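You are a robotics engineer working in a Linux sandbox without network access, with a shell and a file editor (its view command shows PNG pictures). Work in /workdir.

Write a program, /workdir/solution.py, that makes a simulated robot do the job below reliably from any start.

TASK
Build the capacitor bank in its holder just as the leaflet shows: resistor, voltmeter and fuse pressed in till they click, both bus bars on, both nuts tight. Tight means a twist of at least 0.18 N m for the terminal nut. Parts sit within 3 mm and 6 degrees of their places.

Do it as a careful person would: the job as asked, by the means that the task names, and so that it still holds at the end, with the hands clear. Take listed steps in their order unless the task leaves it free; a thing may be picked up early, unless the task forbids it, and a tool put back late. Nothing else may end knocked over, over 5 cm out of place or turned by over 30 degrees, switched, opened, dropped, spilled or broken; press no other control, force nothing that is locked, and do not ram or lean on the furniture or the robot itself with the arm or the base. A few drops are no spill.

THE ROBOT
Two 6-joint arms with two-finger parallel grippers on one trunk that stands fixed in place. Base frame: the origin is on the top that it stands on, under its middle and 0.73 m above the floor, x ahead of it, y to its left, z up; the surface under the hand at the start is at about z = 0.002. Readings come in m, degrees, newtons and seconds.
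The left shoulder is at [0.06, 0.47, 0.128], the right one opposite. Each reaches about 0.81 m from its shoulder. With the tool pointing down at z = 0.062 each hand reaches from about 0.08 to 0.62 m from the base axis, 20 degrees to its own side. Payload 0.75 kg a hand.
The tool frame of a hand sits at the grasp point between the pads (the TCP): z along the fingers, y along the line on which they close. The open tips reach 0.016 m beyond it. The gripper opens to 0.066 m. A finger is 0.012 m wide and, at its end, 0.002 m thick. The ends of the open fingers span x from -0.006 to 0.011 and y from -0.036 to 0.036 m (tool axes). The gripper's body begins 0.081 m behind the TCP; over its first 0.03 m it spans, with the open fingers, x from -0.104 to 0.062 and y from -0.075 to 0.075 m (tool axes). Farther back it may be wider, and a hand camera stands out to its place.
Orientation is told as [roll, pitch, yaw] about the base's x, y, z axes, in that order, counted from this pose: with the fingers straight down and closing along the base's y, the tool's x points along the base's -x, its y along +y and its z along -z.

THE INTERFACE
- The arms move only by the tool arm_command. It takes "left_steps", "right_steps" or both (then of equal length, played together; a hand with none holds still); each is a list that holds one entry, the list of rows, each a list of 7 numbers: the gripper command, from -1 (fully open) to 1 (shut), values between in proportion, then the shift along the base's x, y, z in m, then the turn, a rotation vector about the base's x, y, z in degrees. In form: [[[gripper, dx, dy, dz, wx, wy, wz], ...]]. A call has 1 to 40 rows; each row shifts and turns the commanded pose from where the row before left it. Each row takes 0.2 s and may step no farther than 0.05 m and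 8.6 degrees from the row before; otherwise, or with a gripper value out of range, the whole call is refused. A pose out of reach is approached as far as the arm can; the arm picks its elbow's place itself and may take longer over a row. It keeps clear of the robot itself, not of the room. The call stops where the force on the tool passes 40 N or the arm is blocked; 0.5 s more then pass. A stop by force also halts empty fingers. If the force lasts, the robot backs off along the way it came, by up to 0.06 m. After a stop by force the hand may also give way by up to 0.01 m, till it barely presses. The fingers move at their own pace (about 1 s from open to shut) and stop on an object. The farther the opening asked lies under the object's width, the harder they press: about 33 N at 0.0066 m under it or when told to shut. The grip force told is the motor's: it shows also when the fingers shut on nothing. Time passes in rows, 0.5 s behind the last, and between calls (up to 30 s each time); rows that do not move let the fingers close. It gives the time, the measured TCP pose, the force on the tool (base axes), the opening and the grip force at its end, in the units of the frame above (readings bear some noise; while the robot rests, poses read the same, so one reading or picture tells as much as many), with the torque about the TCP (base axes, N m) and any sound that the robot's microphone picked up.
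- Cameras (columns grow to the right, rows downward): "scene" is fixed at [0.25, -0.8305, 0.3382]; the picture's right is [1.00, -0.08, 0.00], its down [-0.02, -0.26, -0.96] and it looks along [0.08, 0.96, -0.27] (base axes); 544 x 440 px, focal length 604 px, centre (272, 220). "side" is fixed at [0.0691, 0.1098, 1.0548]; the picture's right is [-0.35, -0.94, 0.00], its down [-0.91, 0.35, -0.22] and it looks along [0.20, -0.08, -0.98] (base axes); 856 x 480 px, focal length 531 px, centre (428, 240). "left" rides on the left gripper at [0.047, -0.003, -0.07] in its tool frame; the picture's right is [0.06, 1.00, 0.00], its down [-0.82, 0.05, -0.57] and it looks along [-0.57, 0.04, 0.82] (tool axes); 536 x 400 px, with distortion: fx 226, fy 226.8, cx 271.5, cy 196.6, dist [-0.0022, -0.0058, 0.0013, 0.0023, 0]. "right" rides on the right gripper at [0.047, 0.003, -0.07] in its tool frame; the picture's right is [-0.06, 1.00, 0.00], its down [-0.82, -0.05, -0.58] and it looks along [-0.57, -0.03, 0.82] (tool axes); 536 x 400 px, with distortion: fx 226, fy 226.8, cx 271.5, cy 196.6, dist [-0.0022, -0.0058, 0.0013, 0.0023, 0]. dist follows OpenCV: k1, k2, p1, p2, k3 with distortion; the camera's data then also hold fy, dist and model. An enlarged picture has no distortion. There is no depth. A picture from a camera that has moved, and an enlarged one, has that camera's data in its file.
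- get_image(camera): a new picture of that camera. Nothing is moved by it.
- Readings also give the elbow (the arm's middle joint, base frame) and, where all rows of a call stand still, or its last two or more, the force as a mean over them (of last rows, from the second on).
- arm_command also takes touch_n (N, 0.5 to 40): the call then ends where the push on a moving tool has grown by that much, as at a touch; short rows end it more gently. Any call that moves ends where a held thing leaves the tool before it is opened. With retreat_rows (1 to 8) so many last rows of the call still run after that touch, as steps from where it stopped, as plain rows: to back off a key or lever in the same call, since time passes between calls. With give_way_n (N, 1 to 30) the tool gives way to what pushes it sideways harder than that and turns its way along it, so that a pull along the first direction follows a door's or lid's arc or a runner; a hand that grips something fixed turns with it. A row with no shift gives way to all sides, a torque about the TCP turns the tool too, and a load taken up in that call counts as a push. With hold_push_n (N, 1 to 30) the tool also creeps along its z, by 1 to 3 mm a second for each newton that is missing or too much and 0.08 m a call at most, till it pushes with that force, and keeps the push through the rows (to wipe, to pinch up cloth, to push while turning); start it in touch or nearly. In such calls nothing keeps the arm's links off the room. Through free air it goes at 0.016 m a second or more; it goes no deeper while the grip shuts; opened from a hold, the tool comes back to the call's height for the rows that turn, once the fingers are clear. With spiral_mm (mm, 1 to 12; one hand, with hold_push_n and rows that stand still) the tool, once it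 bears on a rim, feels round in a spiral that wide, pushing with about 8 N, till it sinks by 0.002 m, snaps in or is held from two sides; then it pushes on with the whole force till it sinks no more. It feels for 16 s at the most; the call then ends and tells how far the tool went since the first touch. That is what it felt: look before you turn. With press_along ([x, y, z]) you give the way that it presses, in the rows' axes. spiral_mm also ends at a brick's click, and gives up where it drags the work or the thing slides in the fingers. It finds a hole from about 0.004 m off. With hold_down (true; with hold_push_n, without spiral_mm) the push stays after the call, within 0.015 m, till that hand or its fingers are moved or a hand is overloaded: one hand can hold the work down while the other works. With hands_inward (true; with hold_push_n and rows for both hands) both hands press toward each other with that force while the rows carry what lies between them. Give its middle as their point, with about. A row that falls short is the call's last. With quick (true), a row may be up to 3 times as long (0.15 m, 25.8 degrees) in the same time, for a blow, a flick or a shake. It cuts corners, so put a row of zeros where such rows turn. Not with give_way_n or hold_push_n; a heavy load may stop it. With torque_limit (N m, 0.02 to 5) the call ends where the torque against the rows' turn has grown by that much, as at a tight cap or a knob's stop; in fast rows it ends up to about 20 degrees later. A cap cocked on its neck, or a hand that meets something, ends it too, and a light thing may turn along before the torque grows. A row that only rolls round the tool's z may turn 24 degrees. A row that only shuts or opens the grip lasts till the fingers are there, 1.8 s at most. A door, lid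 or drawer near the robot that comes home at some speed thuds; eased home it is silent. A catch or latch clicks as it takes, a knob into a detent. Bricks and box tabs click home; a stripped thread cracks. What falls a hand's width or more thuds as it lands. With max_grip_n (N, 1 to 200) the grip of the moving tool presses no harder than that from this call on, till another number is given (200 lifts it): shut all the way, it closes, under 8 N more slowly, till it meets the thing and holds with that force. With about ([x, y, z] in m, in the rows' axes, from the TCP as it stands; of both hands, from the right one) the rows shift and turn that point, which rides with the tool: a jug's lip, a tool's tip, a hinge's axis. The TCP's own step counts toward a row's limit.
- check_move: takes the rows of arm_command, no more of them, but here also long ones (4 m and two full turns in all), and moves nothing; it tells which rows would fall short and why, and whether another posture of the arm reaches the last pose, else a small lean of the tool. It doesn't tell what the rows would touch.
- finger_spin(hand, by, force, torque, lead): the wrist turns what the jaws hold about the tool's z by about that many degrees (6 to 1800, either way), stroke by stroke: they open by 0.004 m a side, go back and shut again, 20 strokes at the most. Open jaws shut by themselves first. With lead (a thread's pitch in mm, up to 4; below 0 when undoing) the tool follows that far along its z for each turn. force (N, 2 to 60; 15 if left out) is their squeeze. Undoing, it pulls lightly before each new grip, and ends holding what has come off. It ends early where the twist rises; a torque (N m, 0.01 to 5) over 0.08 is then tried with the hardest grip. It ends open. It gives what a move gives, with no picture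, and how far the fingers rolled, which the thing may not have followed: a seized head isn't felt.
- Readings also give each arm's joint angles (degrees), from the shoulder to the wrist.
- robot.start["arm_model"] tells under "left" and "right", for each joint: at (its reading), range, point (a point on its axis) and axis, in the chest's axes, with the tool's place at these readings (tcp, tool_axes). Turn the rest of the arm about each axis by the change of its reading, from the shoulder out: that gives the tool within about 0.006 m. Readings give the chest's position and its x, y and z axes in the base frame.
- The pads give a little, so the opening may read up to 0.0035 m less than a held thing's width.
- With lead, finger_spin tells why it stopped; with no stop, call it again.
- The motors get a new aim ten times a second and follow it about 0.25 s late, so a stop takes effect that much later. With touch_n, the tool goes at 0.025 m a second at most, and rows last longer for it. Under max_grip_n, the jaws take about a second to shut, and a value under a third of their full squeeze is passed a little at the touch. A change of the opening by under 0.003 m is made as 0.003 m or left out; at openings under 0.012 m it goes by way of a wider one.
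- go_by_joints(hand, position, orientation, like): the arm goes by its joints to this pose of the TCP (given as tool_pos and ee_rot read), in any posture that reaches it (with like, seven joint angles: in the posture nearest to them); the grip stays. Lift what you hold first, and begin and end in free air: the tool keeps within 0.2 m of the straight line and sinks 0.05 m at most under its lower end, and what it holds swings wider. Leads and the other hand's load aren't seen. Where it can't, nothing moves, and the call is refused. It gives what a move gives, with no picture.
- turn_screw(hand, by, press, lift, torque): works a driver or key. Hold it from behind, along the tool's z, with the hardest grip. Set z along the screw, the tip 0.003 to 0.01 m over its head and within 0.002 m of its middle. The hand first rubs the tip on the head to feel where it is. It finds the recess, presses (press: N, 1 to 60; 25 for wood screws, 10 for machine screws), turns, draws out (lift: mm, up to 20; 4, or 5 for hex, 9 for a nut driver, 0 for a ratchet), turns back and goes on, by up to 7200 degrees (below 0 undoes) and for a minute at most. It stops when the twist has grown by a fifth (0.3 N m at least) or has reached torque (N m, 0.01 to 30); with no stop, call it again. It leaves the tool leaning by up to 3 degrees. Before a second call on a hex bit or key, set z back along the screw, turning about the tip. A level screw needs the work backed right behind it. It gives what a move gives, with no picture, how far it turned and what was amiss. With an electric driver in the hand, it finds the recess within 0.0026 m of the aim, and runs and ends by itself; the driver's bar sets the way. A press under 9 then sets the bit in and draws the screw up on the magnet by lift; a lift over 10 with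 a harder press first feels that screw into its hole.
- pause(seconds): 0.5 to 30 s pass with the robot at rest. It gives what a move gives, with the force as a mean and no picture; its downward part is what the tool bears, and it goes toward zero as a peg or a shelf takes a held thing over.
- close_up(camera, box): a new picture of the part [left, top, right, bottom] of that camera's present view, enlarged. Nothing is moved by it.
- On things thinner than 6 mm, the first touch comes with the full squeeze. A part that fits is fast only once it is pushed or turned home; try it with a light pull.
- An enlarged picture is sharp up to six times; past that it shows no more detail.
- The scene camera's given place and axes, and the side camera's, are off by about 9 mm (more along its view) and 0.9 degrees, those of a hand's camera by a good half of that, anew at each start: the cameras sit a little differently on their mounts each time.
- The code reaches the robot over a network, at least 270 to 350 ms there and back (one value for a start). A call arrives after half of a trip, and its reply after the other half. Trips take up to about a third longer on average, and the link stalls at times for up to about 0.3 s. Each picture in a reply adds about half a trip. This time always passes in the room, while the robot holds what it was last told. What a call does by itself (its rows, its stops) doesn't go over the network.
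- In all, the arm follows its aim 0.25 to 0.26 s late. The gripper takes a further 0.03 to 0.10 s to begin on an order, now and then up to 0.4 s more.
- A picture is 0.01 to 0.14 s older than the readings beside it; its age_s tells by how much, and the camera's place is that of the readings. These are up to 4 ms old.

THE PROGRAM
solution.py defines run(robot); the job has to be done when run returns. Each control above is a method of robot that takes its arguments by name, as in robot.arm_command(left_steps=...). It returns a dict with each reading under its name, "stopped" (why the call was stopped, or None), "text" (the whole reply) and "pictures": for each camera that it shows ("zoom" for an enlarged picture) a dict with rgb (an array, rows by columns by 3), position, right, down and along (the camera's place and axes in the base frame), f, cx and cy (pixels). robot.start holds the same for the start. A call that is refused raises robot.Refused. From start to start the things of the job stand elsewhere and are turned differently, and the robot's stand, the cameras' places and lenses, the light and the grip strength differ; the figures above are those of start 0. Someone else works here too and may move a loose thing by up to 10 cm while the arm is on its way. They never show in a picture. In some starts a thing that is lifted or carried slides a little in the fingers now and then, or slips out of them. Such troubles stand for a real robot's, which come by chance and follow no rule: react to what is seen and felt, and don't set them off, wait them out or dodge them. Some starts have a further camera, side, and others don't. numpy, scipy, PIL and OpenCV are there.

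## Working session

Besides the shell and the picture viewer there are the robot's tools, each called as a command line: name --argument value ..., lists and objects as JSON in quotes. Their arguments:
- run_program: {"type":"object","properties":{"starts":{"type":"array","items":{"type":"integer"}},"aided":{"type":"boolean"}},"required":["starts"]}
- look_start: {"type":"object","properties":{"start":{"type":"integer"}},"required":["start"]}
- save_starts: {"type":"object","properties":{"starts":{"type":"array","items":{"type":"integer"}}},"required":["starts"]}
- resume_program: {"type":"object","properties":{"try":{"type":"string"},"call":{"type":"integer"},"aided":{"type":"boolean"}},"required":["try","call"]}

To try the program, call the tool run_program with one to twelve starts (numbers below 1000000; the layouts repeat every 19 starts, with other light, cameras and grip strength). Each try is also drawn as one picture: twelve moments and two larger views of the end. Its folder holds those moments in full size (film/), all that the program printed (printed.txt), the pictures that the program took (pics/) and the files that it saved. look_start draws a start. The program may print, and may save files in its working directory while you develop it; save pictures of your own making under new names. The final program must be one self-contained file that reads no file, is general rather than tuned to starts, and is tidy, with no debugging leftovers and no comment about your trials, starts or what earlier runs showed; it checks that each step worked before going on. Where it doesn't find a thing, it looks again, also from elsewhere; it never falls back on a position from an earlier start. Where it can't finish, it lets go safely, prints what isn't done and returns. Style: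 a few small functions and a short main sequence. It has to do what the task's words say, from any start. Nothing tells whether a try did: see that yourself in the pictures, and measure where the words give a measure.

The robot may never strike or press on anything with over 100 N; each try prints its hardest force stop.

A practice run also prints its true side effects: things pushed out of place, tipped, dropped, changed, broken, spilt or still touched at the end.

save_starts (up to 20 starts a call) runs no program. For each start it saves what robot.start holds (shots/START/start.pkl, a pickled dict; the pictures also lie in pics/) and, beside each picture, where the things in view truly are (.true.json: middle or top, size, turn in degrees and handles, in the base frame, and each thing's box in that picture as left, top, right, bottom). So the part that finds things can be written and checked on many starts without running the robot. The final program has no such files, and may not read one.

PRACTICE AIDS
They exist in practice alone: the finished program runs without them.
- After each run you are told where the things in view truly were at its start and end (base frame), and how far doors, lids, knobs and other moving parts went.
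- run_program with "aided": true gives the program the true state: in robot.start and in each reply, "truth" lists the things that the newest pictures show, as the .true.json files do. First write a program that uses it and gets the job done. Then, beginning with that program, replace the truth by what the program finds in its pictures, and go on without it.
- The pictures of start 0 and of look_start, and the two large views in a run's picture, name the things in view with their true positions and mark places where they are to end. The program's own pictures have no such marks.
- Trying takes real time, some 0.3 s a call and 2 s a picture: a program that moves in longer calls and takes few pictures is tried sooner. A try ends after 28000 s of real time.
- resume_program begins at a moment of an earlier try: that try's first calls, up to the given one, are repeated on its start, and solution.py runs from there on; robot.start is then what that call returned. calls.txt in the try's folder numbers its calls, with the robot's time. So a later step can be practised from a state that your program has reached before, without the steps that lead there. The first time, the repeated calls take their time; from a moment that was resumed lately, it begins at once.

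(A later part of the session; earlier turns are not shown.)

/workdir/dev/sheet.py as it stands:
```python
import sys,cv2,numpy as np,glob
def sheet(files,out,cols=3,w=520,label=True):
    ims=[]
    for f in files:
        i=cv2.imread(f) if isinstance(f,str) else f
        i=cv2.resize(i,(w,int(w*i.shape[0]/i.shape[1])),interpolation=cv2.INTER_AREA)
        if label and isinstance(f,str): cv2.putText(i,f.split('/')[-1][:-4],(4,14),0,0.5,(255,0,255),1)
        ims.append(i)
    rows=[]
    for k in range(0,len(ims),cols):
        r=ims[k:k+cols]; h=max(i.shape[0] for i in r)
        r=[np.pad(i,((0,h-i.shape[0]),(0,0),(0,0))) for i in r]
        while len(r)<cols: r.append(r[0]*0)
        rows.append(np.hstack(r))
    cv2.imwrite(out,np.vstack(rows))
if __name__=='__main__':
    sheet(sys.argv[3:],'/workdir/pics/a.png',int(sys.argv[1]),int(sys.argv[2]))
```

run_program --starts '[100,101,102,103,104,105,106,107,108,109]' --aided true

```text
start 100: the program ran to its end; ended at 1595 s after 781 calls; force stops 0; side effects: none; picture: runs/024_start100/film.png
truly, at the start (base frame, m): can capacitor middle [0.222, -0.033, 0.037], turned 80.0 degrees; can capacitor middle [0.377, 0.302, 0.037], turned 18.0 degrees; can capacitor middle [0.308, 0.221, 0.037], turned 136.0 degrees; can capacitor middle [0.46, 0.307, 0.037], turned -47.0 degrees; red bus bar middle [0.119, -0.135, 0.015], turned 27.0 degrees; black bus bar middle [0.102, 0.116, 0.015], turned 10.0 degrees; terminal nut middle [0.472, 0.028, 0.011], turned -104.0 degrees; terminal nut middle [0.434, -0.308, 0.011], turned -134.0 degrees; voltmeter middle [0.276, -0.237, 0.014], turned 1.0 degrees; bleed resistor middle [0.459, -0.033, 0.01], turned 147.0 degrees; fuse cartridge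 middle [0.445, 0.116, 0.011], turned 69.0 degrees; brass spacer middle [0.265, -0.37, 0.015], turned -90.0 degrees; thrust collar middle [0.335, -0.37, 0.007], turned -90.0 degrees; thumb nut middle [0.405, -0.37, 0.011], turned -90.0 degrees; leaflet middle [0.616, -0.07, 0.133], turned -92.0 degrees; green stator coil middle [0.335, -0.435, 0.013], turned -40.0 degrees
truly, at the end (base frame, m): can capacitor middle [0.369, -0.071, 0.045], turned -90.0 degrees; can capacitor middle [0.369, 0.037, 0.045], turned -91.0 degrees; can capacitor middle [0.368, -0.017, 0.045], turned -89.0 degrees; can capacitor middle [0.369, 0.091, 0.045], turned -89.0 degrees; red bus bar middle [0.382, -0.016, 0.087], turned -90.0 degrees; black bus bar middle [0.361, 0.038, 0.087], turned 90.0 degrees; terminal nut middle [0.362, 0.145, 0.085], turned 13.0 degrees; terminal nut middle [0.382, -0.125, 0.085], turned 135.0 degrees; voltmeter middle [0.314, 0.01, 0.022], turned -90.0 degrees; bleed resistor middle [0.314, 0.095, 0.021], turned -90.0 degrees; fuse cartridge middle [0.314, -0.074, 0.026], turned 66.0 degrees; clamp nut middle [0.306, 0.63, 0.074], turned -90.0 degrees; white stator coil middle [0.335, -0.505, 0.013], turned 160.0 degrees; green stator coil middle [0.335, -0.435, 0.013], turned -40.0 degrees; clamp bridge middle [0.26, 0.63, 0.072], turned -90.0 degrees; yellow stator coil middle [0.265, -0.505, 0.013], turned -90.0 degrees
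The capacitor bank is built.

start 101: the program ran to its end; ended at 1467 s after 718 calls; force stops 0; side effects: none; picture: runs/024_start101/film.png
truly, at the start (base frame, m): can capacitor middle [0.438, 0.292, 0.037], turned -121.0 degrees; can capacitor middle [0.468, 0.039, 0.037], turned -82.0 degrees; can capacitor middle [0.216, 0.277, 0.037], turned 80.0 degrees; can capacitor middle [0.13, 0.197, 0.035], turned 105.0 degrees; red bus bar middle [0.128, -0.142, 0.015], turned 130.0 degrees; black bus bar middle [0.119, 0.097, 0.015], turned -165.0 degrees; terminal nut middle [0.273, -0.017, 0.011], turned -93.0 degrees; terminal nut middle [0.24, -0.366, 0.01], turned -166.0 degrees; voltmeter middle [0.458, -0.375, 0.014], turned 70.0 degrees; bleed resistor middle [0.398, -0.252, 0.01], turned -180.0 degrees; fuse cartridge middle [0.443, -0.186, 0.011], turned 94.0 degrees; leaflet middle [0.622, -0.022, 0.133], turned -92.0 degrees; brass spacer middle [0.265, -0.42, 0.015], turned -90.0 degrees; thrust collar middle [0.335, -0.42, 0.007], turned -90.0 degrees; thumb nut middle [0.405, -0.42, 0.011], turned -90.0 degrees; green stator coil middle [0.335, -0.485, 0.013], turned -40.0 degrees
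truly, at the end (base frame, m): can capacitor middle [0.369, 0.041, 0.045], turned -90.0 degrees; can capacitor middle [0.369, -0.067, 0.045], turned -88.0 degrees; can capacitor middle [0.369, -0.013, 0.045], turned -89.0 degrees; can capacitor middle [0.369, -0.121, 0.045], turned -90.0 degrees; red bus bar middle [0.128, -0.142, 0.015], turned 130.0 degrees; black bus bar middle [0.235, 0.127, 0.016], turned -150.0 degrees; terminal nut middle [0.273, -0.017, 0.011], turned -93.0 degrees; terminal nut middle [0.24, -0.366, 0.01], turned -166.0 degrees; voltmeter middle [0.314, -0.04, 0.022], turned -90.0 degrees; bleed resistor middle [0.314, 0.045, 0.022], turned -90.0 degrees; fuse cartridge middle [0.314, -0.125, 0.026], turned 170.0 degrees; clamp nut middle [0.306, 0.58, 0.074], turned -90.0 degrees; clamp bridge middle [0.26, 0.58, 0.072], turned -90.0 degrees; clamp nut middle [0.214, 0.58, 0.074], turned -90.0 degrees; green stator coil middle [0.335, -0.485, 0.013], turned -40.0 degrees; burnt coil middle [0.26, 0.58, 0.035], turned -90.0 degrees
trying again: the fuse did not stay where it was put
trying again: the black bar is not where it was
trying again: the black bar is not where it was
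trying again: the black bar is not where it was
trying again: the black bar is not where it was
trying again: the black bar is not where it was
trying again: the black bar is not where it was
trying again: the black bar is not where it was
trying again: the black bar is not where it was
trying again: the black bar is not where it was
trying again: the black bar is not where it was
trying again: the black bar is not where it was
trying again: the black bar is not where it was
trying again: the black bar is not where it was
Stopped, as the black bar could not be fitted. Not fitted: black bar, red bar, nut, nut

start 102: the program ran to its end; ended at 934 s after 482 calls; force stops 0; side effects: none; picture: runs/024_start102/film.png
truly, at the start (base frame, m): can capacitor middle [0.432, 0.32, 0.037], turned 116.0 degrees; can capacitor middle [0.407, 0.419, 0.035], turned 160.0 degrees; can capacitor middle [0.199, 0.176, 0.037], turned 108.0 degrees; can capacitor middle [0.467, 0.208, 0.037], turned 101.0 degrees; red bus bar middle [0.176, -0.095, 0.015], turned 167.0 degrees; black bus bar middle [0.237, 0.334, 0.016], turned 131.0 degrees; terminal nut middle [0.462, 0.041, 0.011], turned 9.0 degrees; terminal nut middle [0.371, -0.145, 0.011], turned -17.0 degrees; voltmeter middle [0.323, -0.229, 0.014], turned -73.0 degrees; bleed resistor middle [0.42, -0.174, 0.01], turned -88.0 degrees; fuse cartridge middle [0.116, 0.095, 0.009], turned -137.0 degrees; leaflet middle [0.619, 0.06, 0.133], turned -90.0 degrees; thumb nut middle [0.405, -0.32, 0.011], turned -90.0 degrees; thrust collar middle [0.335, -0.32, 0.007], turned -90.0 degrees; brass spacer middle [0.265, -0.32, 0.015], turned -90.0 degrees; green stator coil middle [0.335,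 -0.385, 0.013], turned -40.0 degrees
truly, at the end (base frame, m): can capacitor middle [0.369, 0.141, 0.045], turned -91.0 degrees; can capacitor middle [0.368, -0.021, 0.045], turned -90.0 degrees; can capacitor middle [0.368, 0.033, 0.045], turned -90.0 degrees; can capacitor middle [0.368, 0.087, 0.045], turned -91.0 degrees; red bus bar middle [0.176, -0.095, 0.015], turned 167.0 degrees; black bus bar middle [0.362, 0.088, 0.087], turned 90.0 degrees; terminal nut middle [0.462, 0.041, 0.011], turned 9.0 degrees; terminal nut middle [0.371, -0.145, 0.011], turned -17.0 degrees; voltmeter middle [0.314, 0.06, 0.022], turned -90.0 degrees; bleed resistor middle [0.314, 0.145, 0.021], turned -90.0 degrees; fuse cartridge middle [0.314, -0.025, 0.026], turned -42.0 degrees; white stator coil middle [0.335, -0.455, 0.013], turned 160.0 degrees; yellow stator coil middle [0.265, -0.455, 0.013], turned -90.0 degrees; white stator coil middle [0.405, -0.455, 0.013], turned 10.0 degrees; green stator coil middle [0.335, -0.385, 0.013], turned -40.0 degrees; green stator coil middle [0.265, -0.385, 0.013], turned 110.0 degrees
trying again: the black bar does not sit in its place
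trying again: the black bar slipped out of the fingers
Stopped, as no black bar is found within reach. Not fitted: black bar, red bar, nut, nut

start 103: the program ran to its end; ended at 1150 s after 573 calls; force stops 0; side effects: none; picture: runs/024_start103/film.png
truly, at the start (base frame, m): can capacitor middle [0.456, 0.079, 0.037], turned 174.0 degrees; can capacitor middle [0.237, 0.186, 0.037], turned 55.0 degrees; can capacitor middle [0.414, 0.263, 0.037], turned 119.0 degrees; can capacitor middle [0.469, 0.189, 0.037], turned 0.0 degrees; red bus bar middle [0.155, -0.025, 0.014], turned -91.0 degrees; black bus bar middle [0.128, 0.243, 0.014], turned -95.0 degrees; terminal nut middle [0.216, -0.083, 0.011], turned 178.0 degrees; terminal nut middle [0.381, -0.268, 0.01], turned 114.0 degrees; voltmeter middle [0.481, -0.046, 0.014], turned -66.0 degrees; bleed resistor middle [0.215, 0.03, 0.01], turned 100.0 degrees; fuse cartridge middle [0.401, -0.158, 0.011], turned -106.0 degrees; brass spacer middle [0.265, -0.32, 0.015], turned -90.0 degrees; thrust collar middle [0.335, -0.32, 0.007], turned -90.0 degrees; thumb nut middle [0.405, -0.32, 0.011], turned -90.0 degrees; green stator coil middle [0.335, -0.385, 0.013], turned -40.0 degrees; green stator coil middle [0.265, -0.385, 0.013], turned 110.0 degrees
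truly, at the end (base frame, m): can capacitor middle [0.369, 0.033, 0.045], turned -90.0 degrees; can capacitor middle [0.369, 0.141, 0.045], turned -90.0 degrees; can capacitor middle [0.424, 0.311, 0.02], turned 171.0 degrees; can capacitor middle [0.369, 0.087, 0.045], turned -90.0 degrees; red bus bar middle [0.155, -0.025, 0.014], turned -91.0 degrees; black bus bar middle [0.128, 0.243, 0.014], turned -95.0 degrees; terminal nut middle [0.216, -0.083, 0.011], turned 178.0 degrees; terminal nut middle [0.381, -0.268, 0.01], turned 114.0 degrees; voltmeter middle [0.314, 0.06, 0.022], turned -90.0 degrees; bleed resistor middle [0.314, 0.145, 0.022], turned -90.0 degrees; fuse cartridge middle [0.314, -0.025, 0.026], turned 126.0 degrees; white stator coil middle [0.335, -0.455, 0.013], turned 160.0 degrees; yellow stator coil middle [0.265, -0.455, 0.013], turned -90.0 degrees; green stator coil middle [0.335, -0.385, 0.013], turned -40.0 degrees; white stator coil middle [0.405, -0.455, 0.013], turned 10.0 degrees; green stator coil middle [0.265, -0.385, 0.013], turned 110.0 degrees
trying again: the resistor is not where it was
trying again: the fuse did not stay where it was put
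trying again: the hand met something on its way
Stopped, as no can is found within reach. Not fitted: can, black bar, red bar, nut, nut

start 104: the program ran to its end; ended at 2623 s after 1530 calls; force stops 24, the hardest at 56 N; side effects: none; picture: runs/024_start104/film.png
truly, at the start (base frame, m): can capacitor middle [0.396, 0.24, 0.037], turned -13.0 degrees; can capacitor middle [0.146, 0.192, 0.035], turned -110.0 degrees; can capacitor middle [0.448, 0.143, 0.037], turned 87.0 degrees; can capacitor middle [0.232, 0.357, 0.037], turned 140.0 degrees; red bus bar middle [0.491, -0.311, 0.016], turned -3.0 degrees; black bus bar middle [0.289, 0.182, 0.016], turned 69.0 degrees; terminal nut middle [0.16, -0.161, 0.009], turned -167.0 degrees; terminal nut middle [0.452, -0.002, 0.011], turned -34.0 degrees; voltmeter middle [0.224, -0.289, 0.014], turned 157.0 degrees; bleed resistor middle [0.465, -0.162, 0.01], turned 16.0 degrees; fuse cartridge middle [0.475, -0.075, 0.011], turned 29.0 degrees; leaflet middle [0.624, -0.042, 0.133], turned -91.0 degrees; brass spacer middle [0.265, -0.42, 0.015], turned -90.0 degrees; thrust collar middle [0.335, -0.42, 0.007], turned -90.0 degrees; thumb nut middle [0.405, -0.42, 0.011], turned -90.0 degrees; green stator coil middle [0.335, -0.485, 0.013], turned -40.0 degrees
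truly, at the end (base frame, m): can capacitor middle [0.369, -0.013, 0.045], turned -90.0 degrees; can capacitor middle [0.368, -0.121, 0.045], turned -91.0 degrees; can capacitor middle [0.369, 0.041, 0.045], turned -90.0 degrees; can capacitor middle [0.368, -0.067, 0.045], turned -90.0 degrees; red bus bar middle [0.382, -0.067, 0.087], turned -90.0 degrees; black bus bar middle [0.362, -0.013, 0.087], turned 90.0 degrees; terminal nut middle [0.382, -0.175, 0.091], turned -112.0 degrees; terminal nut middle [0.242, -0.082, 0.011], turned -45.0 degrees; voltmeter middle [0.314, -0.04, 0.022], turned -90.0 degrees; bleed resistor middle [0.314, 0.045, 0.022], turned -90.0 degrees; fuse cartridge middle [0.314, -0.125, 0.026], turned 171.0 degrees; clamp nut middle [0.306, 0.58, 0.074], turned -90.0 degrees; clamp bridge middle [0.26, 0.58, 0.072], turned -90.0 degrees; clamp nut middle [0.214, 0.58, 0.074], turned -90.0 degrees; green stator coil middle [0.335, -0.485, 0.013], turned -40.0 degrees; burnt coil middle [0.26, 0.58, 0.035], turned -90.0 degrees
trying again: the fingers missed the fuse
trying again: the fingers missed the fuse
trying again: the fingers missed the fuse
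trying again: the fingers missed the fuse
trying again: the fingers missed the fuse
trying again: the fingers missed the fuse
trying again: the fingers missed the fuse
trying again: the fingers missed the fuse
trying again: the fingers missed the fuse
trying again: the black bar does not sit in its place
trying again: the nut slipped out of the fingers
trying again: the nut has turned in the fingers
trying again: the nut has turned in the fingers
trying again: the nut has turned in the fingers
trying again: the nut does not go into its place
trying again: the nut is not seen in the hand
trying again: the nut has turned in the fingers
trying again: the nut has turned in the fingers
trying again: the nut has turned in the fingers
trying again: the nut is not seen in the hand
trying again: the nut is not seen in the hand
trying again: the nut has turned in the fingers
trying again: the nut is not seen in the hand
Stopped, as the nut could not be fitted. Not fitted: nut, nut

start 105: the program ran to its end; ended at 1608 s after 868 calls; force stops 0; side effects: none; picture: runs/024_start105/film.png
truly, at the start (base frame, m): can capacitor middle [0.33, 0.267, 0.037], turned -60.0 degrees; can capacitor middle [0.117, 0.33, 0.035], turned 8.0 degrees; can capacitor middle [0.249, 0.198, 0.037], turned -117.0 degrees; can capacitor middle [0.132, 0.242, 0.035], turned 14.0 degrees; red bus bar middle [0.261, -0.026, 0.016], turned -87.0 degrees; black bus bar middle [0.161, -0.057, 0.014], turned 75.0 degrees; terminal nut middle [0.46, 0.125, 0.011], turned 131.0 degrees; terminal nut middle [0.357, -0.147, 0.011], turned 82.0 degrees; voltmeter middle [0.458, -0.093, 0.014], turned 130.0 degrees; bleed resistor middle [0.481, -0.221, 0.01], turned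 34.0 degrees; fuse cartridge middle [0.267, -0.261, 0.011], turned -91.0 degrees; thrust collar middle [0.335, -0.32, 0.007], turned -90.0 degrees; brass spacer middle [0.265, -0.32, 0.015], turned -90.0 degrees; thumb nut middle [0.405, -0.32, 0.011], turned -90.0 degrees; green stator coil middle [0.335, -0.385, 0.013], turned -40.0 degrees; leaflet middle [0.622, 0.09, 0.133], turned -92.0 degrees
truly, at the end (base frame, m): can capacitor middle [0.369, 0.141, 0.045], turned -90.0 degrees; can capacitor middle [0.369, -0.021, 0.045], turned -89.0 degrees; can capacitor middle [0.369, 0.087, 0.045], turned -90.0 degrees; can capacitor middle [0.369, 0.033, 0.045], turned -90.0 degrees; red bus bar middle [0.383, 0.034, 0.087], turned -90.0 degrees; black bus bar middle [0.362, 0.086, 0.087], turned 90.0 degrees; terminal nut middle [0.362, 0.195, 0.085], turned 80.0 degrees; terminal nut middle [0.382, -0.075, 0.086], turned 62.0 degrees; voltmeter middle [0.314, 0.06, 0.022], turned -90.0 degrees; bleed resistor middle [0.314, 0.145, 0.021], turned -90.0 degrees; fuse cartridge middle [0.314, -0.025, 0.026], turned -44.0 degrees; white stator coil middle [0.335, -0.455, 0.013], turned 160.0 degrees; yellow stator coil middle [0.265, -0.455, 0.013], turned -90.0 degrees; white stator coil middle [0.405, -0.455, 0.013], turned 10.0 degrees; green stator coil middle [0.335, -0.385, 0.013], turned -40.0 degrees; clamp nut middle [0.306, 0.68, 0.074], turned -90.0 degrees
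trying again: the can is not where it was
trying again: the red bar does not sit in its place
trying again: the red bar does not go into its place
trying again: the red bar does not sit in its place
The capacitor bank is built.

start 106: the program ran to its end; ended at 1382 s after 709 calls; force stops 0; side effects: pm spacer was pushed out of place; picture: runs/024_start106/film.png
truly, at the start (base frame, m): can capacitor middle [0.333, 0.255, 0.037], turned -84.0 degrees; can capacitor middle [0.443, 0.182, 0.037], turned 138.0 degrees; can capacitor middle [0.091, 0.095, 0.035], turned 114.0 degrees; can capacitor middle [0.367, 0.169, 0.037], turned -119.0 degrees; red bus bar middle [0.156, -0.083, 0.015], turned -113.0 degrees; black bus bar middle [0.256, 0.064, 0.016], turned 91.0 degrees; terminal nut middle [0.179, -0.271, 0.009], turned -5.0 degrees; terminal nut middle [0.448, -0.035, 0.011], turned 15.0 degrees; voltmeter middle [0.371, -0.252, 0.014], turned -126.0 degrees; bleed resistor middle [0.489, -0.29, 0.01], turned -91.0 degrees; fuse cartridge middle [0.247, -0.16, 0.011], turned 67.0 degrees; brass spacer middle [0.265, -0.42, 0.015], turned -90.0 degrees; thrust collar middle [0.335, -0.42, 0.007], turned -90.0 degrees; thumb nut middle [0.405, -0.42, 0.011], turned -90.0 degrees; leaflet middle [0.623, 0.018, 0.133], turned -89.0 degrees; green stator coil middle [0.335, -0.485, 0.013], turned -40.0 degrees
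truly, at the end (base frame, m): can capacitor middle [0.333, 0.255, 0.037], turned -84.0 degrees; can capacitor middle [0.443, 0.182, 0.037], turned 138.0 degrees; can capacitor middle [0.091, 0.095, 0.035], turned 114.0 degrees; can capacitor middle [0.367, 0.169, 0.037], turned -119.0 degrees; red bus bar middle [0.156, -0.083, 0.015], turned -113.0 degrees; black bus bar middle [0.256, 0.064, 0.016], turned 91.0 degrees; terminal nut middle [0.179, -0.271, 0.009], turned -5.0 degrees; terminal nut middle [0.448, -0.035, 0.011], turned 15.0 degrees; voltmeter middle [0.314, -0.04, 0.022], turned -90.0 degrees; bleed resistor middle [0.314, 0.045, 0.021], turned -90.0 degrees; fuse cartridge middle [0.18, -0.139, 0.009], turned -120.0 degrees; clamp nut middle [0.306, 0.58, 0.074], turned -90.0 degrees; clamp bridge middle [0.26, 0.58, 0.072], turned -90.0 degrees; clamp nut middle [0.214, 0.58, 0.074], turned -90.0 degrees; burnt coil middle [0.26, 0.58, 0.035], turned -90.0 degrees; green stator coil middle [0.335, -0.485, 0.013], turned -40.0 degrees
trying again: the fuse did not stay where it was put
trying again: the fuse did not stay where it was put
trying again: the fuse is not where it was
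trying again: the fuse is not seen in the hand
trying again: the fuse is not seen in the hand
trying again: the fuse is not seen in the hand
trying again: the fuse is not seen in the hand
trying again: the fuse is not seen in the hand
trying again: the fuse is not seen in the hand
trying again: the fuse is not seen in the hand
trying again: the fuse is not seen in the hand
trying again: the fuse is not seen in the hand
trying again: the fuse is not seen in the hand
trying again: the fuse is not seen in the hand
Stopped, as the fuse could not be fitted. Not fitted: fuse, can, can, can, can, black bar, red bar, nut, nut

start 107: the program ran to its end; ended at 1821 s after 903 calls; force stops 0; side effects: none; picture: runs/024_start107/film.png
truly, at the start (base frame, m): can capacitor middle [0.381, 0.359, 0.037], turned -160.0 degrees; can capacitor middle [0.454, 0.385, 0.037], turned 87.0 degrees; can capacitor middle [0.279, 0.402, 0.037], turned 5.0 degrees; can capacitor middle [0.261, 0.17, 0.037], turned 17.0 degrees; red bus bar middle [0.222, -0.146, 0.016], turned 99.0 degrees; black bus bar middle [0.118, 0.127, 0.014], turned 62.0 degrees; terminal nut middle [0.266, 0.076, 0.011], turned 8.0 degrees; terminal nut middle [0.461, -0.128, 0.011], turned -46.0 degrees; voltmeter middle [0.456, 0.068, 0.014], turned 99.0 degrees; bleed resistor middle [0.387, -0.233, 0.01], turned 29.0 degrees; fuse cartridge middle [0.34, -0.15, 0.011], turned 146.0 degrees; thrust collar middle [0.335, -0.32, 0.007], turned -90.0 degrees; thumb nut middle [0.405, -0.32, 0.011], turned -90.0 degrees; leaflet middle [0.623, 0.062, 0.133], turned -91.0 degrees; brass spacer middle [0.265, -0.32, 0.015], turned -90.0 degrees; green stator coil middle [0.335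, -0.385, 0.013], turned -40.0 degrees
truly, at the end (base frame, m): can capacitor middle [0.369, 0.033, 0.045], turned -90.0 degrees; can capacitor middle [0.369, 0.087, 0.045], turned -90.0 degrees; can capacitor middle [0.369, -0.02, 0.045], turned -91.0 degrees; can capacitor middle [0.369, 0.141, 0.045], turned -89.0 degrees; red bus bar middle [0.383, 0.034, 0.087], turned -90.0 degrees; black bus bar middle [0.362, 0.141, 0.087], turned -91.0 degrees; terminal nut middle [0.362, 0.195, 0.085], turned 179.0 degrees; terminal nut middle [0.382, -0.075, 0.085], turned -140.0 degrees; voltmeter middle [0.314, 0.06, 0.023], turned -90.0 degrees; bleed resistor middle [0.314, 0.145, 0.022], turned -90.0 degrees; fuse cartridge middle [0.314, -0.025, 0.026], turned 46.0 degrees; white stator coil middle [0.335, -0.455, 0.013], turned 160.0 degrees; yellow stator coil middle [0.265, -0.455, 0.013], turned -90.0 degrees; white stator coil middle [0.405, -0.455, 0.013], turned 10.0 degrees; green stator coil middle [0.335, -0.385, 0.013], turned -40.0 degrees; green stator coil middle [0.265, -0.385, 0.013], turned 110.0 degrees
trying again: the can is not where it was
trying again: the nut does not get tight
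trying again: the hand met something on its way
Stopped, as no nut is found within reach. Not fitted: nut

start 108: the program ran to its end; ended at 1431 s after 753 calls; force stops 0; side effects: none; picture: runs/024_start108/film.png
truly, at the start (base frame, m): can capacitor middle [0.329, 0.283, 0.037], turned 116.0 degrees; can capacitor middle [0.288, 0.357, 0.037], turned -16.0 degrees; can capacitor middle [0.413, 0.35, 0.037], turned 173.0 degrees; can capacitor middle [0.416, 0.274, 0.037], turned 91.0 degrees; red bus bar middle [0.257, -0.067, 0.016], turned -83.0 degrees; black bus bar middle [0.165, 0.226, 0.014], turned 98.0 degrees; terminal nut middle [0.142, 0.061, 0.009], turned -85.0 degrees; terminal nut middle [0.458, -0.197, 0.011], turned -97.0 degrees; voltmeter middle [0.098, -0.133, 0.012], turned -80.0 degrees; bleed resistor middle [0.196, 0.021, 0.009], turned 75.0 degrees; fuse cartridge middle [0.485, -0.09, 0.011], turned 141.0 degrees; leaflet middle [0.624, 0.038, 0.133], turned -91.0 degrees; thrust collar middle [0.335, -0.32, 0.007], turned -90.0 degrees; thumb nut middle [0.405, -0.32, 0.011], turned -90.0 degrees; brass spacer middle [0.265, -0.32, 0.015], turned -90.0 degrees; green stator coil middle [0.335, -0.385, 0.013], turned -40.0 degrees
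truly, at the end (base frame, m): can capacitor middle [0.369, 0.033, 0.045], turned -90.0 degrees; can capacitor middle [0.369, -0.021, 0.045], turned -89.0 degrees; can capacitor middle [0.369, 0.141, 0.045], turned -90.0 degrees; can capacitor middle [0.369, 0.087, 0.045], turned -90.0 degrees; red bus bar middle [0.382, 0.034, 0.087], turned -90.0 degrees; black bus bar middle [0.362, 0.086, 0.087], turned 90.0 degrees; terminal nut middle [0.362, 0.195, 0.085], turned 63.0 degrees; terminal nut middle [0.382, -0.075, 0.085], turned -173.0 degrees; voltmeter middle [0.314, 0.06, 0.022], turned -90.0 degrees; bleed resistor middle [0.314, 0.145, 0.022], turned -90.0 degrees; fuse cartridge middle [0.314, -0.025, 0.026], turned -40.0 degrees; white stator coil middle [0.335, -0.455, 0.013], turned 160.0 degrees; yellow stator coil middle [0.265, -0.455, 0.013], turned -90.0 degrees; white stator coil middle [0.405, -0.455, 0.013], turned 10.0 degrees; green stator coil middle [0.335, -0.385, 0.013], turned -40.0 degrees; green stator coil middle [0.265, -0.385, 0.013], turned 110.0 degrees
trying again: the resistor is not where it was
trying again: the red bar does not sit in its place
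trying again: the red bar does not sit in its place
The capacitor bank is built.

start 109: the program ran to its end; ended at 981 s after 420 calls; force stops 0; side effects: none; picture: runs/024_start109/film.png
truly, at the start (base frame, m): can capacitor middle [0.165, 0.368, 0.035], turned 22.0 degrees; can capacitor middle [0.181, 0.153, 0.035], turned -69.0 degrees; can capacitor middle [0.446, 0.265, 0.037], turned -70.0 degrees; can capacitor middle [0.333, 0.372, 0.037], turned -99.0 degrees; red bus bar middle [0.224, -0.069, 0.016], turned -100.0 degrees; black bus bar middle [0.255, 0.216, 0.016], turned 80.0 degrees; terminal nut middle [0.432, -0.174, 0.011], turned -61.0 degrees; terminal nut middle [0.464, -0.048, 0.011], turned 144.0 degrees; voltmeter middle [0.488, -0.177, 0.014], turned -86.0 degrees; bleed resistor middle [0.47, 0.106, 0.01], turned 58.0 degrees; fuse cartridge middle [0.087, -0.051, 0.009], turned 163.0 degrees; thrust collar middle [0.335, -0.32, 0.007], turned -90.0 degrees; thumb nut middle [0.405, -0.32, 0.011], turned -90.0 degrees; brass spacer middle [0.265, -0.32, 0.015], turned -90.0 degrees; leaflet middle [0.628, 0.076, 0.133], turned -92.0 degrees; green stator coil middle [0.335, -0.385, 0.013], turned -40.0 degrees
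truly, at the end (base frame, m): can capacitor middle [0.165, 0.368, 0.035], turned 22.0 degrees; can capacitor middle [0.181, 0.153, 0.035], turned -69.0 degrees; can capacitor middle [0.446, 0.265, 0.037], turned -70.0 degrees; can capacitor middle [0.333, 0.372, 0.037], turned -99.0 degrees; red bus bar middle [0.224, -0.069, 0.016], turned -100.0 degrees; black bus bar middle [0.255, 0.216, 0.016], turned 80.0 degrees; terminal nut middle [0.432, -0.174, 0.011], turned -61.0 degrees; terminal nut middle [0.464, -0.048, 0.011], turned 144.0 degrees; voltmeter middle [0.314, 0.06, 0.022], turned -90.0 degrees; bleed resistor middle [0.314, 0.145, 0.022], turned -90.0 degrees; fuse cartridge middle [0.087, -0.051, 0.009], turned 163.0 degrees; white stator coil middle [0.335, -0.455, 0.013], turned 160.0 degrees; yellow stator coil middle [0.265, -0.455, 0.013], turned -90.0 degrees; white stator coil middle [0.405, -0.455, 0.013], turned 10.0 degrees; green stator coil middle [0.335, -0.385, 0.013], turned -40.0 degrees; green stator coil middle [0.265, -0.385, 0.013], turned 110.0 degrees
trying again: the resistor is not where it was
trying again: the fuse is not where it was
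trying again: the fuse is not where it was
trying again: the fuse is not where it was
trying again: the fuse is not where it was
trying again: the fuse is not where it was
trying again: the fuse is not where it was
trying again: the fuse is not where it was
trying again: the fuse is not where it was
trying again: the fuse is not where it was
trying again: the fuse is not where it was
trying again: the fuse is not where it was
trying again: the fuse is not where it was
trying again: the fuse is not where it was
trying again: the fuse is not where it was
Stopped, as the fuse could not be fitted. Not fitted: fuse, can, can, can, can, black bar, red bar, nut, nut
```

```bash
cd /workdir; awk 'NR%8==1' /tmp/mem.txt | cut -c1-80; grep -h END runs/024*/log.txt; du -sh runs; df -h /workdir | tail -1; grep -n "MOVE\|TROUBLE\|EXAMINE.*black\|fit.*black" runs/024_start101/log.txt | cut -c1-210 | sed -n '1,200p' | grep -A14 -m1 "MOVE black"
```

```text
13:23:12 Mem: 3984 263 3799 13 92 3721 0.00
13:31:12 Mem: 3984 1495 2223 13 494 2489 4.18
13:39:13 Mem: 3984 1412 2205 13 601 2571 1.43
13:47:13 Mem: 3984 1455 2168 13 600 2528 1.57
13:55:13 Mem: 3984 1171 2572 13 481 2813 0.85
14:03:14 Mem: 3984 688 3179 13 358 3296 0.10
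14:11:14 Mem: 3984 460 3449 13 316 3524 0.05
14:19:14 Mem: 3984 451 3548 13 216 3532 0.03
14:27:15 Mem: 3984 376 2916 13 934 3608 0.44
[781 1594.8] END cpu 103 rss 749
[718 1466.6] END cpu 143 rss 751
[482  933.3] END cpu 108 rss 758
[573 1150.1] END cpu 132 rss 768
[1530 2623.2] END cpu 160 rss 760
[868 1607.7] END cpu 94 rss 756
[709 1381.5] END cpu 135 rss 772
[903 1820.9] END cpu 104 rss 726
[753 1431.2] END cpu 81 rss 739
[420  980.5] END cpu 136 rss 769
2.6G	runs
/dev/vda        252G  4.5G   77G   6% /
572:[568 1101.5] MOVE black bar cost 3.3 left lean -29>-30 width 12 from [120.9  98.   13.9] to [235. 130.   1.] place None
573:[571 1112.1]   fit look_at black bar share 0.86 moved [ 0.8  1.6 -0.3  2.6  0.3  0.2] at [121.6  99.2   0.1]
574:[573 1114.4]   fit look_at black bar share 0.83 moved [-0.7  0.2  0.  -1.1  0.2 -0.2] at [120.9  99.2   0.1]
579:[580 1124.5]   fit check_hold black bar share 0.84 moved [ 0.7 -0.2 -0.5  2.7  0.4 -0.1] at [120.1 101.1  20.4]
581:[582 1128.0]   fit check_hold black bar share 0.86 moved [-0.3 -0.2  0.9 -3.3 -0.8 -0. ] at [232.4 129.1 107.4]
597:[595 1149.0]   fit look_at black bar share 0.74 moved [ 0.   0.3  0.6  0.6 -1.1 -0.2] at [235.5 128.6   1.5]
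600:[595 1149.0] MOVE black bar cost 0.7 left lean 2>0 width 12 from [235.3 129.   15. ] to [364.4 -11.1  73.3] place 0
601:[597 1152.7]   fit look_at black bar share 0.43 moved [ 1.1  0.   0.1 -0.  -1.3  0.3] at [236.4 129.2   1.6]
602:[597 1152.7] TROUBLE Lost('the black bar is not where it was') hand [215.1 117.4 123.7] opening 0.0281 truth (array([235., 127.,  16.]), [(-150.0, 0)])
607:[603 1170.6]   fit examine black bar share 0.86 moved [-0.1 -0.  -0.2  0.7 -0.1  0. ] at [236.3 127.8   0.2]
608:[603 1170.6] EXAMINE black bar [236.7 127.8  13.5] -> [236.5 127.3  13.7] 31 [0. 0. 1.] (array([235., 127.,  16.]), [(-150.0, 0)])
611:[603 1170.6] MOVE black bar cost 0.7 left lean 2>0 width 12 from [236.5 127.3  13.7] to [364.4 -11.1  73.3] place 0
612:[605 1177.2]   fit look_at black bar share 0.47 moved [ 0.8  1.2  1.7 -3.7 -0.2 -0. ] at [236.3 129.2   2. ]
613:[607 1179.6]   fit look_at black bar share 0.39 moved [ 0.1 -1.  -1.2 -0.5 -0.6 -0.9] at [236.9 128.4   0.8]
614:[607 1179.6] TROUBLE Lost('the black bar is not where it was') hand [214.  115.4  73.5] opening 0.028 truth (array([235., 127.,  16.]), [(-150.0, 0)])
```

```bash
cd /workdir; f=runs/024_start101/fits; python3 dev/sheet.py 3 536 $f/595_black.jpg $f/597_black.jpg $f/603_black.jpg $f/605_black.jpg $f/607_black.jpg $f/573_black.jpg; cat dev/fits.py dev/q2.py
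```

```text
import os
os.environ.setdefault('SRC','s[0-9]_*.py')
from core import *
def loadfit(f):
    d=pickle.load(open(f,'rb')); rgb=cv2.imdecode(d['png'],1)
    d['view']=View(dict(rgb=rgb,f=d['f'],cx=d['c'][0],cy=d['c'][1]),d['cam']); d['file']=f
    d['others']=[((HOLDER if k=='holder' else SHAPES[k]) if isinstance(k,str) else finger_shape(k,1.5),P) for k,P in d['others']]
    return d
from fits import *
import collections
np.set_printoptions(precision=1,suppress=True)
for f in sorted(glob.glob('/workdir/runs/018*/fits/*.pkl'),key=lambda f:(f.split('_',2)[2],f)):
    if not any(k in f for k in sys.argv[1:]): continue
    d=loadfit(f); n=int(f.split('/')[-1][:3])
    if 'start2' in f and (n>540 and not 646<n<665) or 'start0' in f and 80<n<100: continue
    sh=SHAPES[d['name']]; T0=d['T']
    if d['who']=='in_hand': T,s,_=fit([d['view']],sh,T0,[3*MM]*3+[2*DEG]*3,d['reach'],d['others'])
    else: T,s,_=fit([d['view']],sh,T0,[4*MM]*3+[2*DEG]*3,d['reach'],d['others'],levelled(T0))
    print(f[18:-4],d['who'],f'{s:.2f}','tilt',np.degrees(np.arccos(abs(T[2,:3]).max())).round(1),'zmin',(carry(T,sh.corners)[:,2].min()*1000).round(1),'vs old',show6(inv(d['out'])@T))
```

View /workdir/pics/a.png

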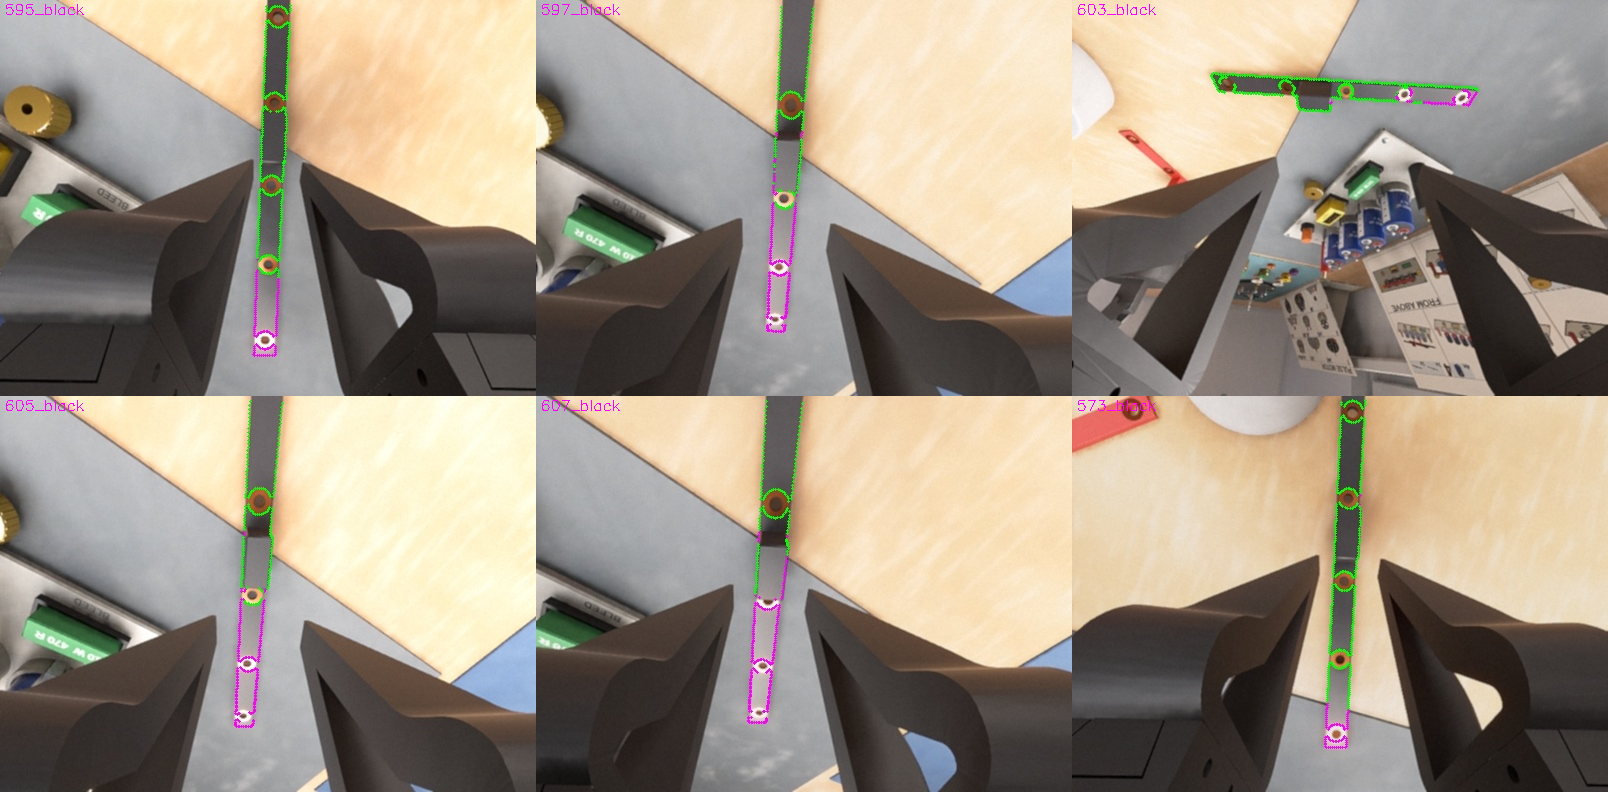

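```bash
cd /workdir; for s in 109 104; do grep -A26 -m1 "MOVE fuse" runs/024_start$s/log.txt | grep -v "CHECKP" | cut -c1-200; echo; done; grep "EXAMINE fuse" runs/024_start109/log.txt | head -3 | cut -c1-200
```

```text
[283  597.1] MOVE fuse cost 41.2 right lean 53>50 width 18 from [ 259.  -323.6   12.1] to [305.6 -27.1  10. ] place 0
[285  605.3]   fit look_at fuse share 0.54 moved [-1.2 -0.9  2.1  4.1  1.5  0.2] at [ 258.2 -325.3   -1.8]
[287  607.5]   fit look_at fuse share 0.45 moved [ 1.1 -0.3  1.2 -0.2 -1.1  0.2] at [ 259.3 -325.6   -0.6]
[287  607.5] TROUBLE Lost('the fuse is not where it was') hand [ 257.8 -284.1   64.5] opening 0.0337 truth (array([ 87., -51.,   9.]), [(163.0, 90)])
[289  612.6] GLIMPSES fus:1.84(0.26,-0.32) fus:1.20(0.26,-0.57) fus:1.70(0.32,-0.32)
[291  617.3] GLIMPSES fus:1.83(0.26,-0.32) fus:1.72(0.32,-0.32)
[293  621.2]   likest 0.78
[293  621.2]   fit examine fuse share 0.70 moved [ 0.7 -1.4 -2.2 -2.2 -0.8  0. ] at [ 259.3 -324.7   -5. ]
[293  621.2] EXAMINE fuse [ 256.7 -322.9   16.8] -> [ 258.9 -323.9   11. ] 116 [ 0.  -0.1  1. ] (array([ 87., -51.,   9.]), [(163.0, 90)])
[293  621.2] MISSING []
[293  621.2] MOVE fuse cost 44.2 right lean 53>50 width 18 from [ 258.9 -323.9   11. ] to [305.6 -27.1  10. ] place 0
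[295  632.9]   fit look_at fuse share 0.47 moved [-1.1 -0.6 -0.6  4.   1.4 -0.2] at [ 258.2 -325.3   -5.5]
[297  635.0]   fit look_at fuse share 0.34 moved [-0.2 -0.3  4.3 -1.1 -1.   0. ] at [ 258.  -325.7   -1.2]
[297  635.0] TROUBLE Lost('the fuse is not where it was') hand [ 258.9 -283.1   57. ] opening 0.0337 truth (array([ 87., -51.,   9.]), [(163.0, 90)])
[299  640.4] GLIMPSES fus:1.83(0.26,-0.32) fus:1.19(0.26,-0.57) fus:1.75(0.32,-0.32)
[301  645.0] GLIMPSES fus:1.83(0.26,-0.32) fus:1.63(0.32,-0.33)
[303  648.9]   likest 0.78
[303  648.9]   fit examine fuse share 0.72 moved [ 0.5 -1.  -1.9 -1.6 -0.5  0. ] at [ 259.9 -324.7   -5. ]
[303  648.9] EXAMINE fuse [ 256.8 -323.    17. ] -> [ 259.5 -324.    10.9] 119 [ 0. -0.  1.] (array([ 87., -51.,   9.]), [(163.0, 90)])
[303  648.9] MISSING []
[303  648.9] MOVE fuse cost 44.6 right lean 53>50 width 18 from [ 259.5 -324.    10.9] to [305.6 -27.1  10. ] place 0
[305  660.6]   fit look_at fuse share 0.48 moved [-2.  -0.6 -0.7  4.   1.7 -0.4] at [ 257.9 -325.4   -5.8]
[307  662.7]   fit look_at fuse share 0.33 moved [ 0.1 -0.1  4.4 -1.5 -0.8  0.2] at [ 258.1 -325.6   -1.4]

[214  451.4] MOVE fuse cost 9.7 right lean 10>10 width 18 from [468.2 -73.8  14.3] to [221.1 -92.   10. ] place None
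[216  458.6]   fit look_at fuse share 0.78 moved [-0.5  0.1  0.9  0.1  0.6 -0. ] at [455.2 -81.6  14.4]
[218  460.8]   fit look_at fuse share 0.77 moved [-0.1 -0.1 -0.1  0.2 -0.  -0. ] at [455.2 -81.8  14.3]
[221  465.9]     trim miss [1.2 1.4 3.4] max 1.9 rot [-0.1  0.   0.1] z 11.5 lag [ 1.6  1.6 12.7] F [3.6 2.9 2.7] short 2.8
[222  467.1]     trim miss [ 0.3  0.5 -0. ] max 0.6 rot [-0.3  0.1  0.1] z 7.5 lag [ 1.5  1.3 13.3] F [3.1 3.3 2.6] short -0.6
[223  468.8]       TRUTH fuse cartridge [475. -75.  11.] -70.0 90
[223  468.8]     opening 0 -> 16.6 force 32.8 tool moved [ 1.1 -0.2  1.7  0.  -0.   0. ]
[224  470.6]       TRUTH fuse cartridge [475. -76.  30.] 19.0 91
[225  470.6]   fit check_hold fuse share 0.83 moved [ 0.2 -1.   0.1  0.2 -0.9 -0.4] at [455.2 -81.8  32.2]
[225  470.6] held [-0.5 -0.2 -0.8  0.4 -0.1  0.9] 0.0166
[227  474.8]   fit check_hold fuse share 0.78 moved [-0.2 -0.6  0.1 -0.8  1.1 -0.3] at [223.1 -90.6 119.7]
[227  474.8] held [-0.4  0.1 -0.5  0.5 -0.9 -0.2] 0.0166
[228  478.1]       TRUTH fuse cartridge [ 238. -100.   19.] 77.0 90
[229  479.1]       TRUTH fuse cartridge [ 239. -100.   18.] 99.0 89
[230  480.6]       TRUTH fuse cartridge [239. -99.  15.] 163.0 90
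[230  480.6]     trim miss [-0.6  0.6  0.8] max 1.0 rot [-1.2  0.2 -0.1] z 7.2 lag [1.6 4.1 9.6] F [2.5 4.8 1. ] short 0.2
[231  482.0]       TRUTH fuse cartridge [ 239. -100.   13.] 175.0 90
[231  482.0]     trim miss [-0.8 -0.5  0.6] max 1.1 rot [-1.1  0.1  0.1] z 5.3 lag [2.3 4.8 9.3] F [ 2.3  6.2 -0.2] short 0.3
[232  483.5]       TRUTH fuse cartridge [241. -99.  11.] -141.0 90
[232  483.5]     trim miss [0.1 0.6 1.2] max 0.7 rot [-0.2 -0.5  0. ] z 3.1 lag [2.1 4.2 8.7] F [2.6 5.9 2.4] short 0.6
[233  485.0]       TRUTH fuse cartridge [241. -99.  11.] -133.0 90
[233  485.0]     trim miss [0.3 1.2 3.5] max 1.4 rot [ 0.3 -0.7  0.1] z 3.0 lag [1.7 3.1 5.7] F [1.9 6.8 6.3] short 2.9
[234  486.5]     trim miss [1.  1.5 3.4] max 2.0 rot [ 0.4 -0.8  0.1] z 2.9 lag [0.8 1.8 2.9] F [1.2 4.9 8.3] short 2.8
[235  487.5]       TRUTH fuse cartridge [241. -98.  11.] -127.0 90
[235  487.5]   pushed False [2.4 2.3]
[236  489.4]       TRUTH fuse cartridge [ 239. -102.   11.] -121.0 90
[236  489.4]     opening 28 -> 27.6 force 0.1 tool moved [ 0.5 -0.1  0.   0.   0.1  0.1]

[ 76  193.9] EXAMINE fuse [593.1 -85.9   8.1] -> NO
[ 76  193.9] EXAMINE fuse [ 598.9 -165.1   12.5] -> NO
[ 79  202.0] EXAMINE fuse [ 342.7 -266.1    9.6] -> NO
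```

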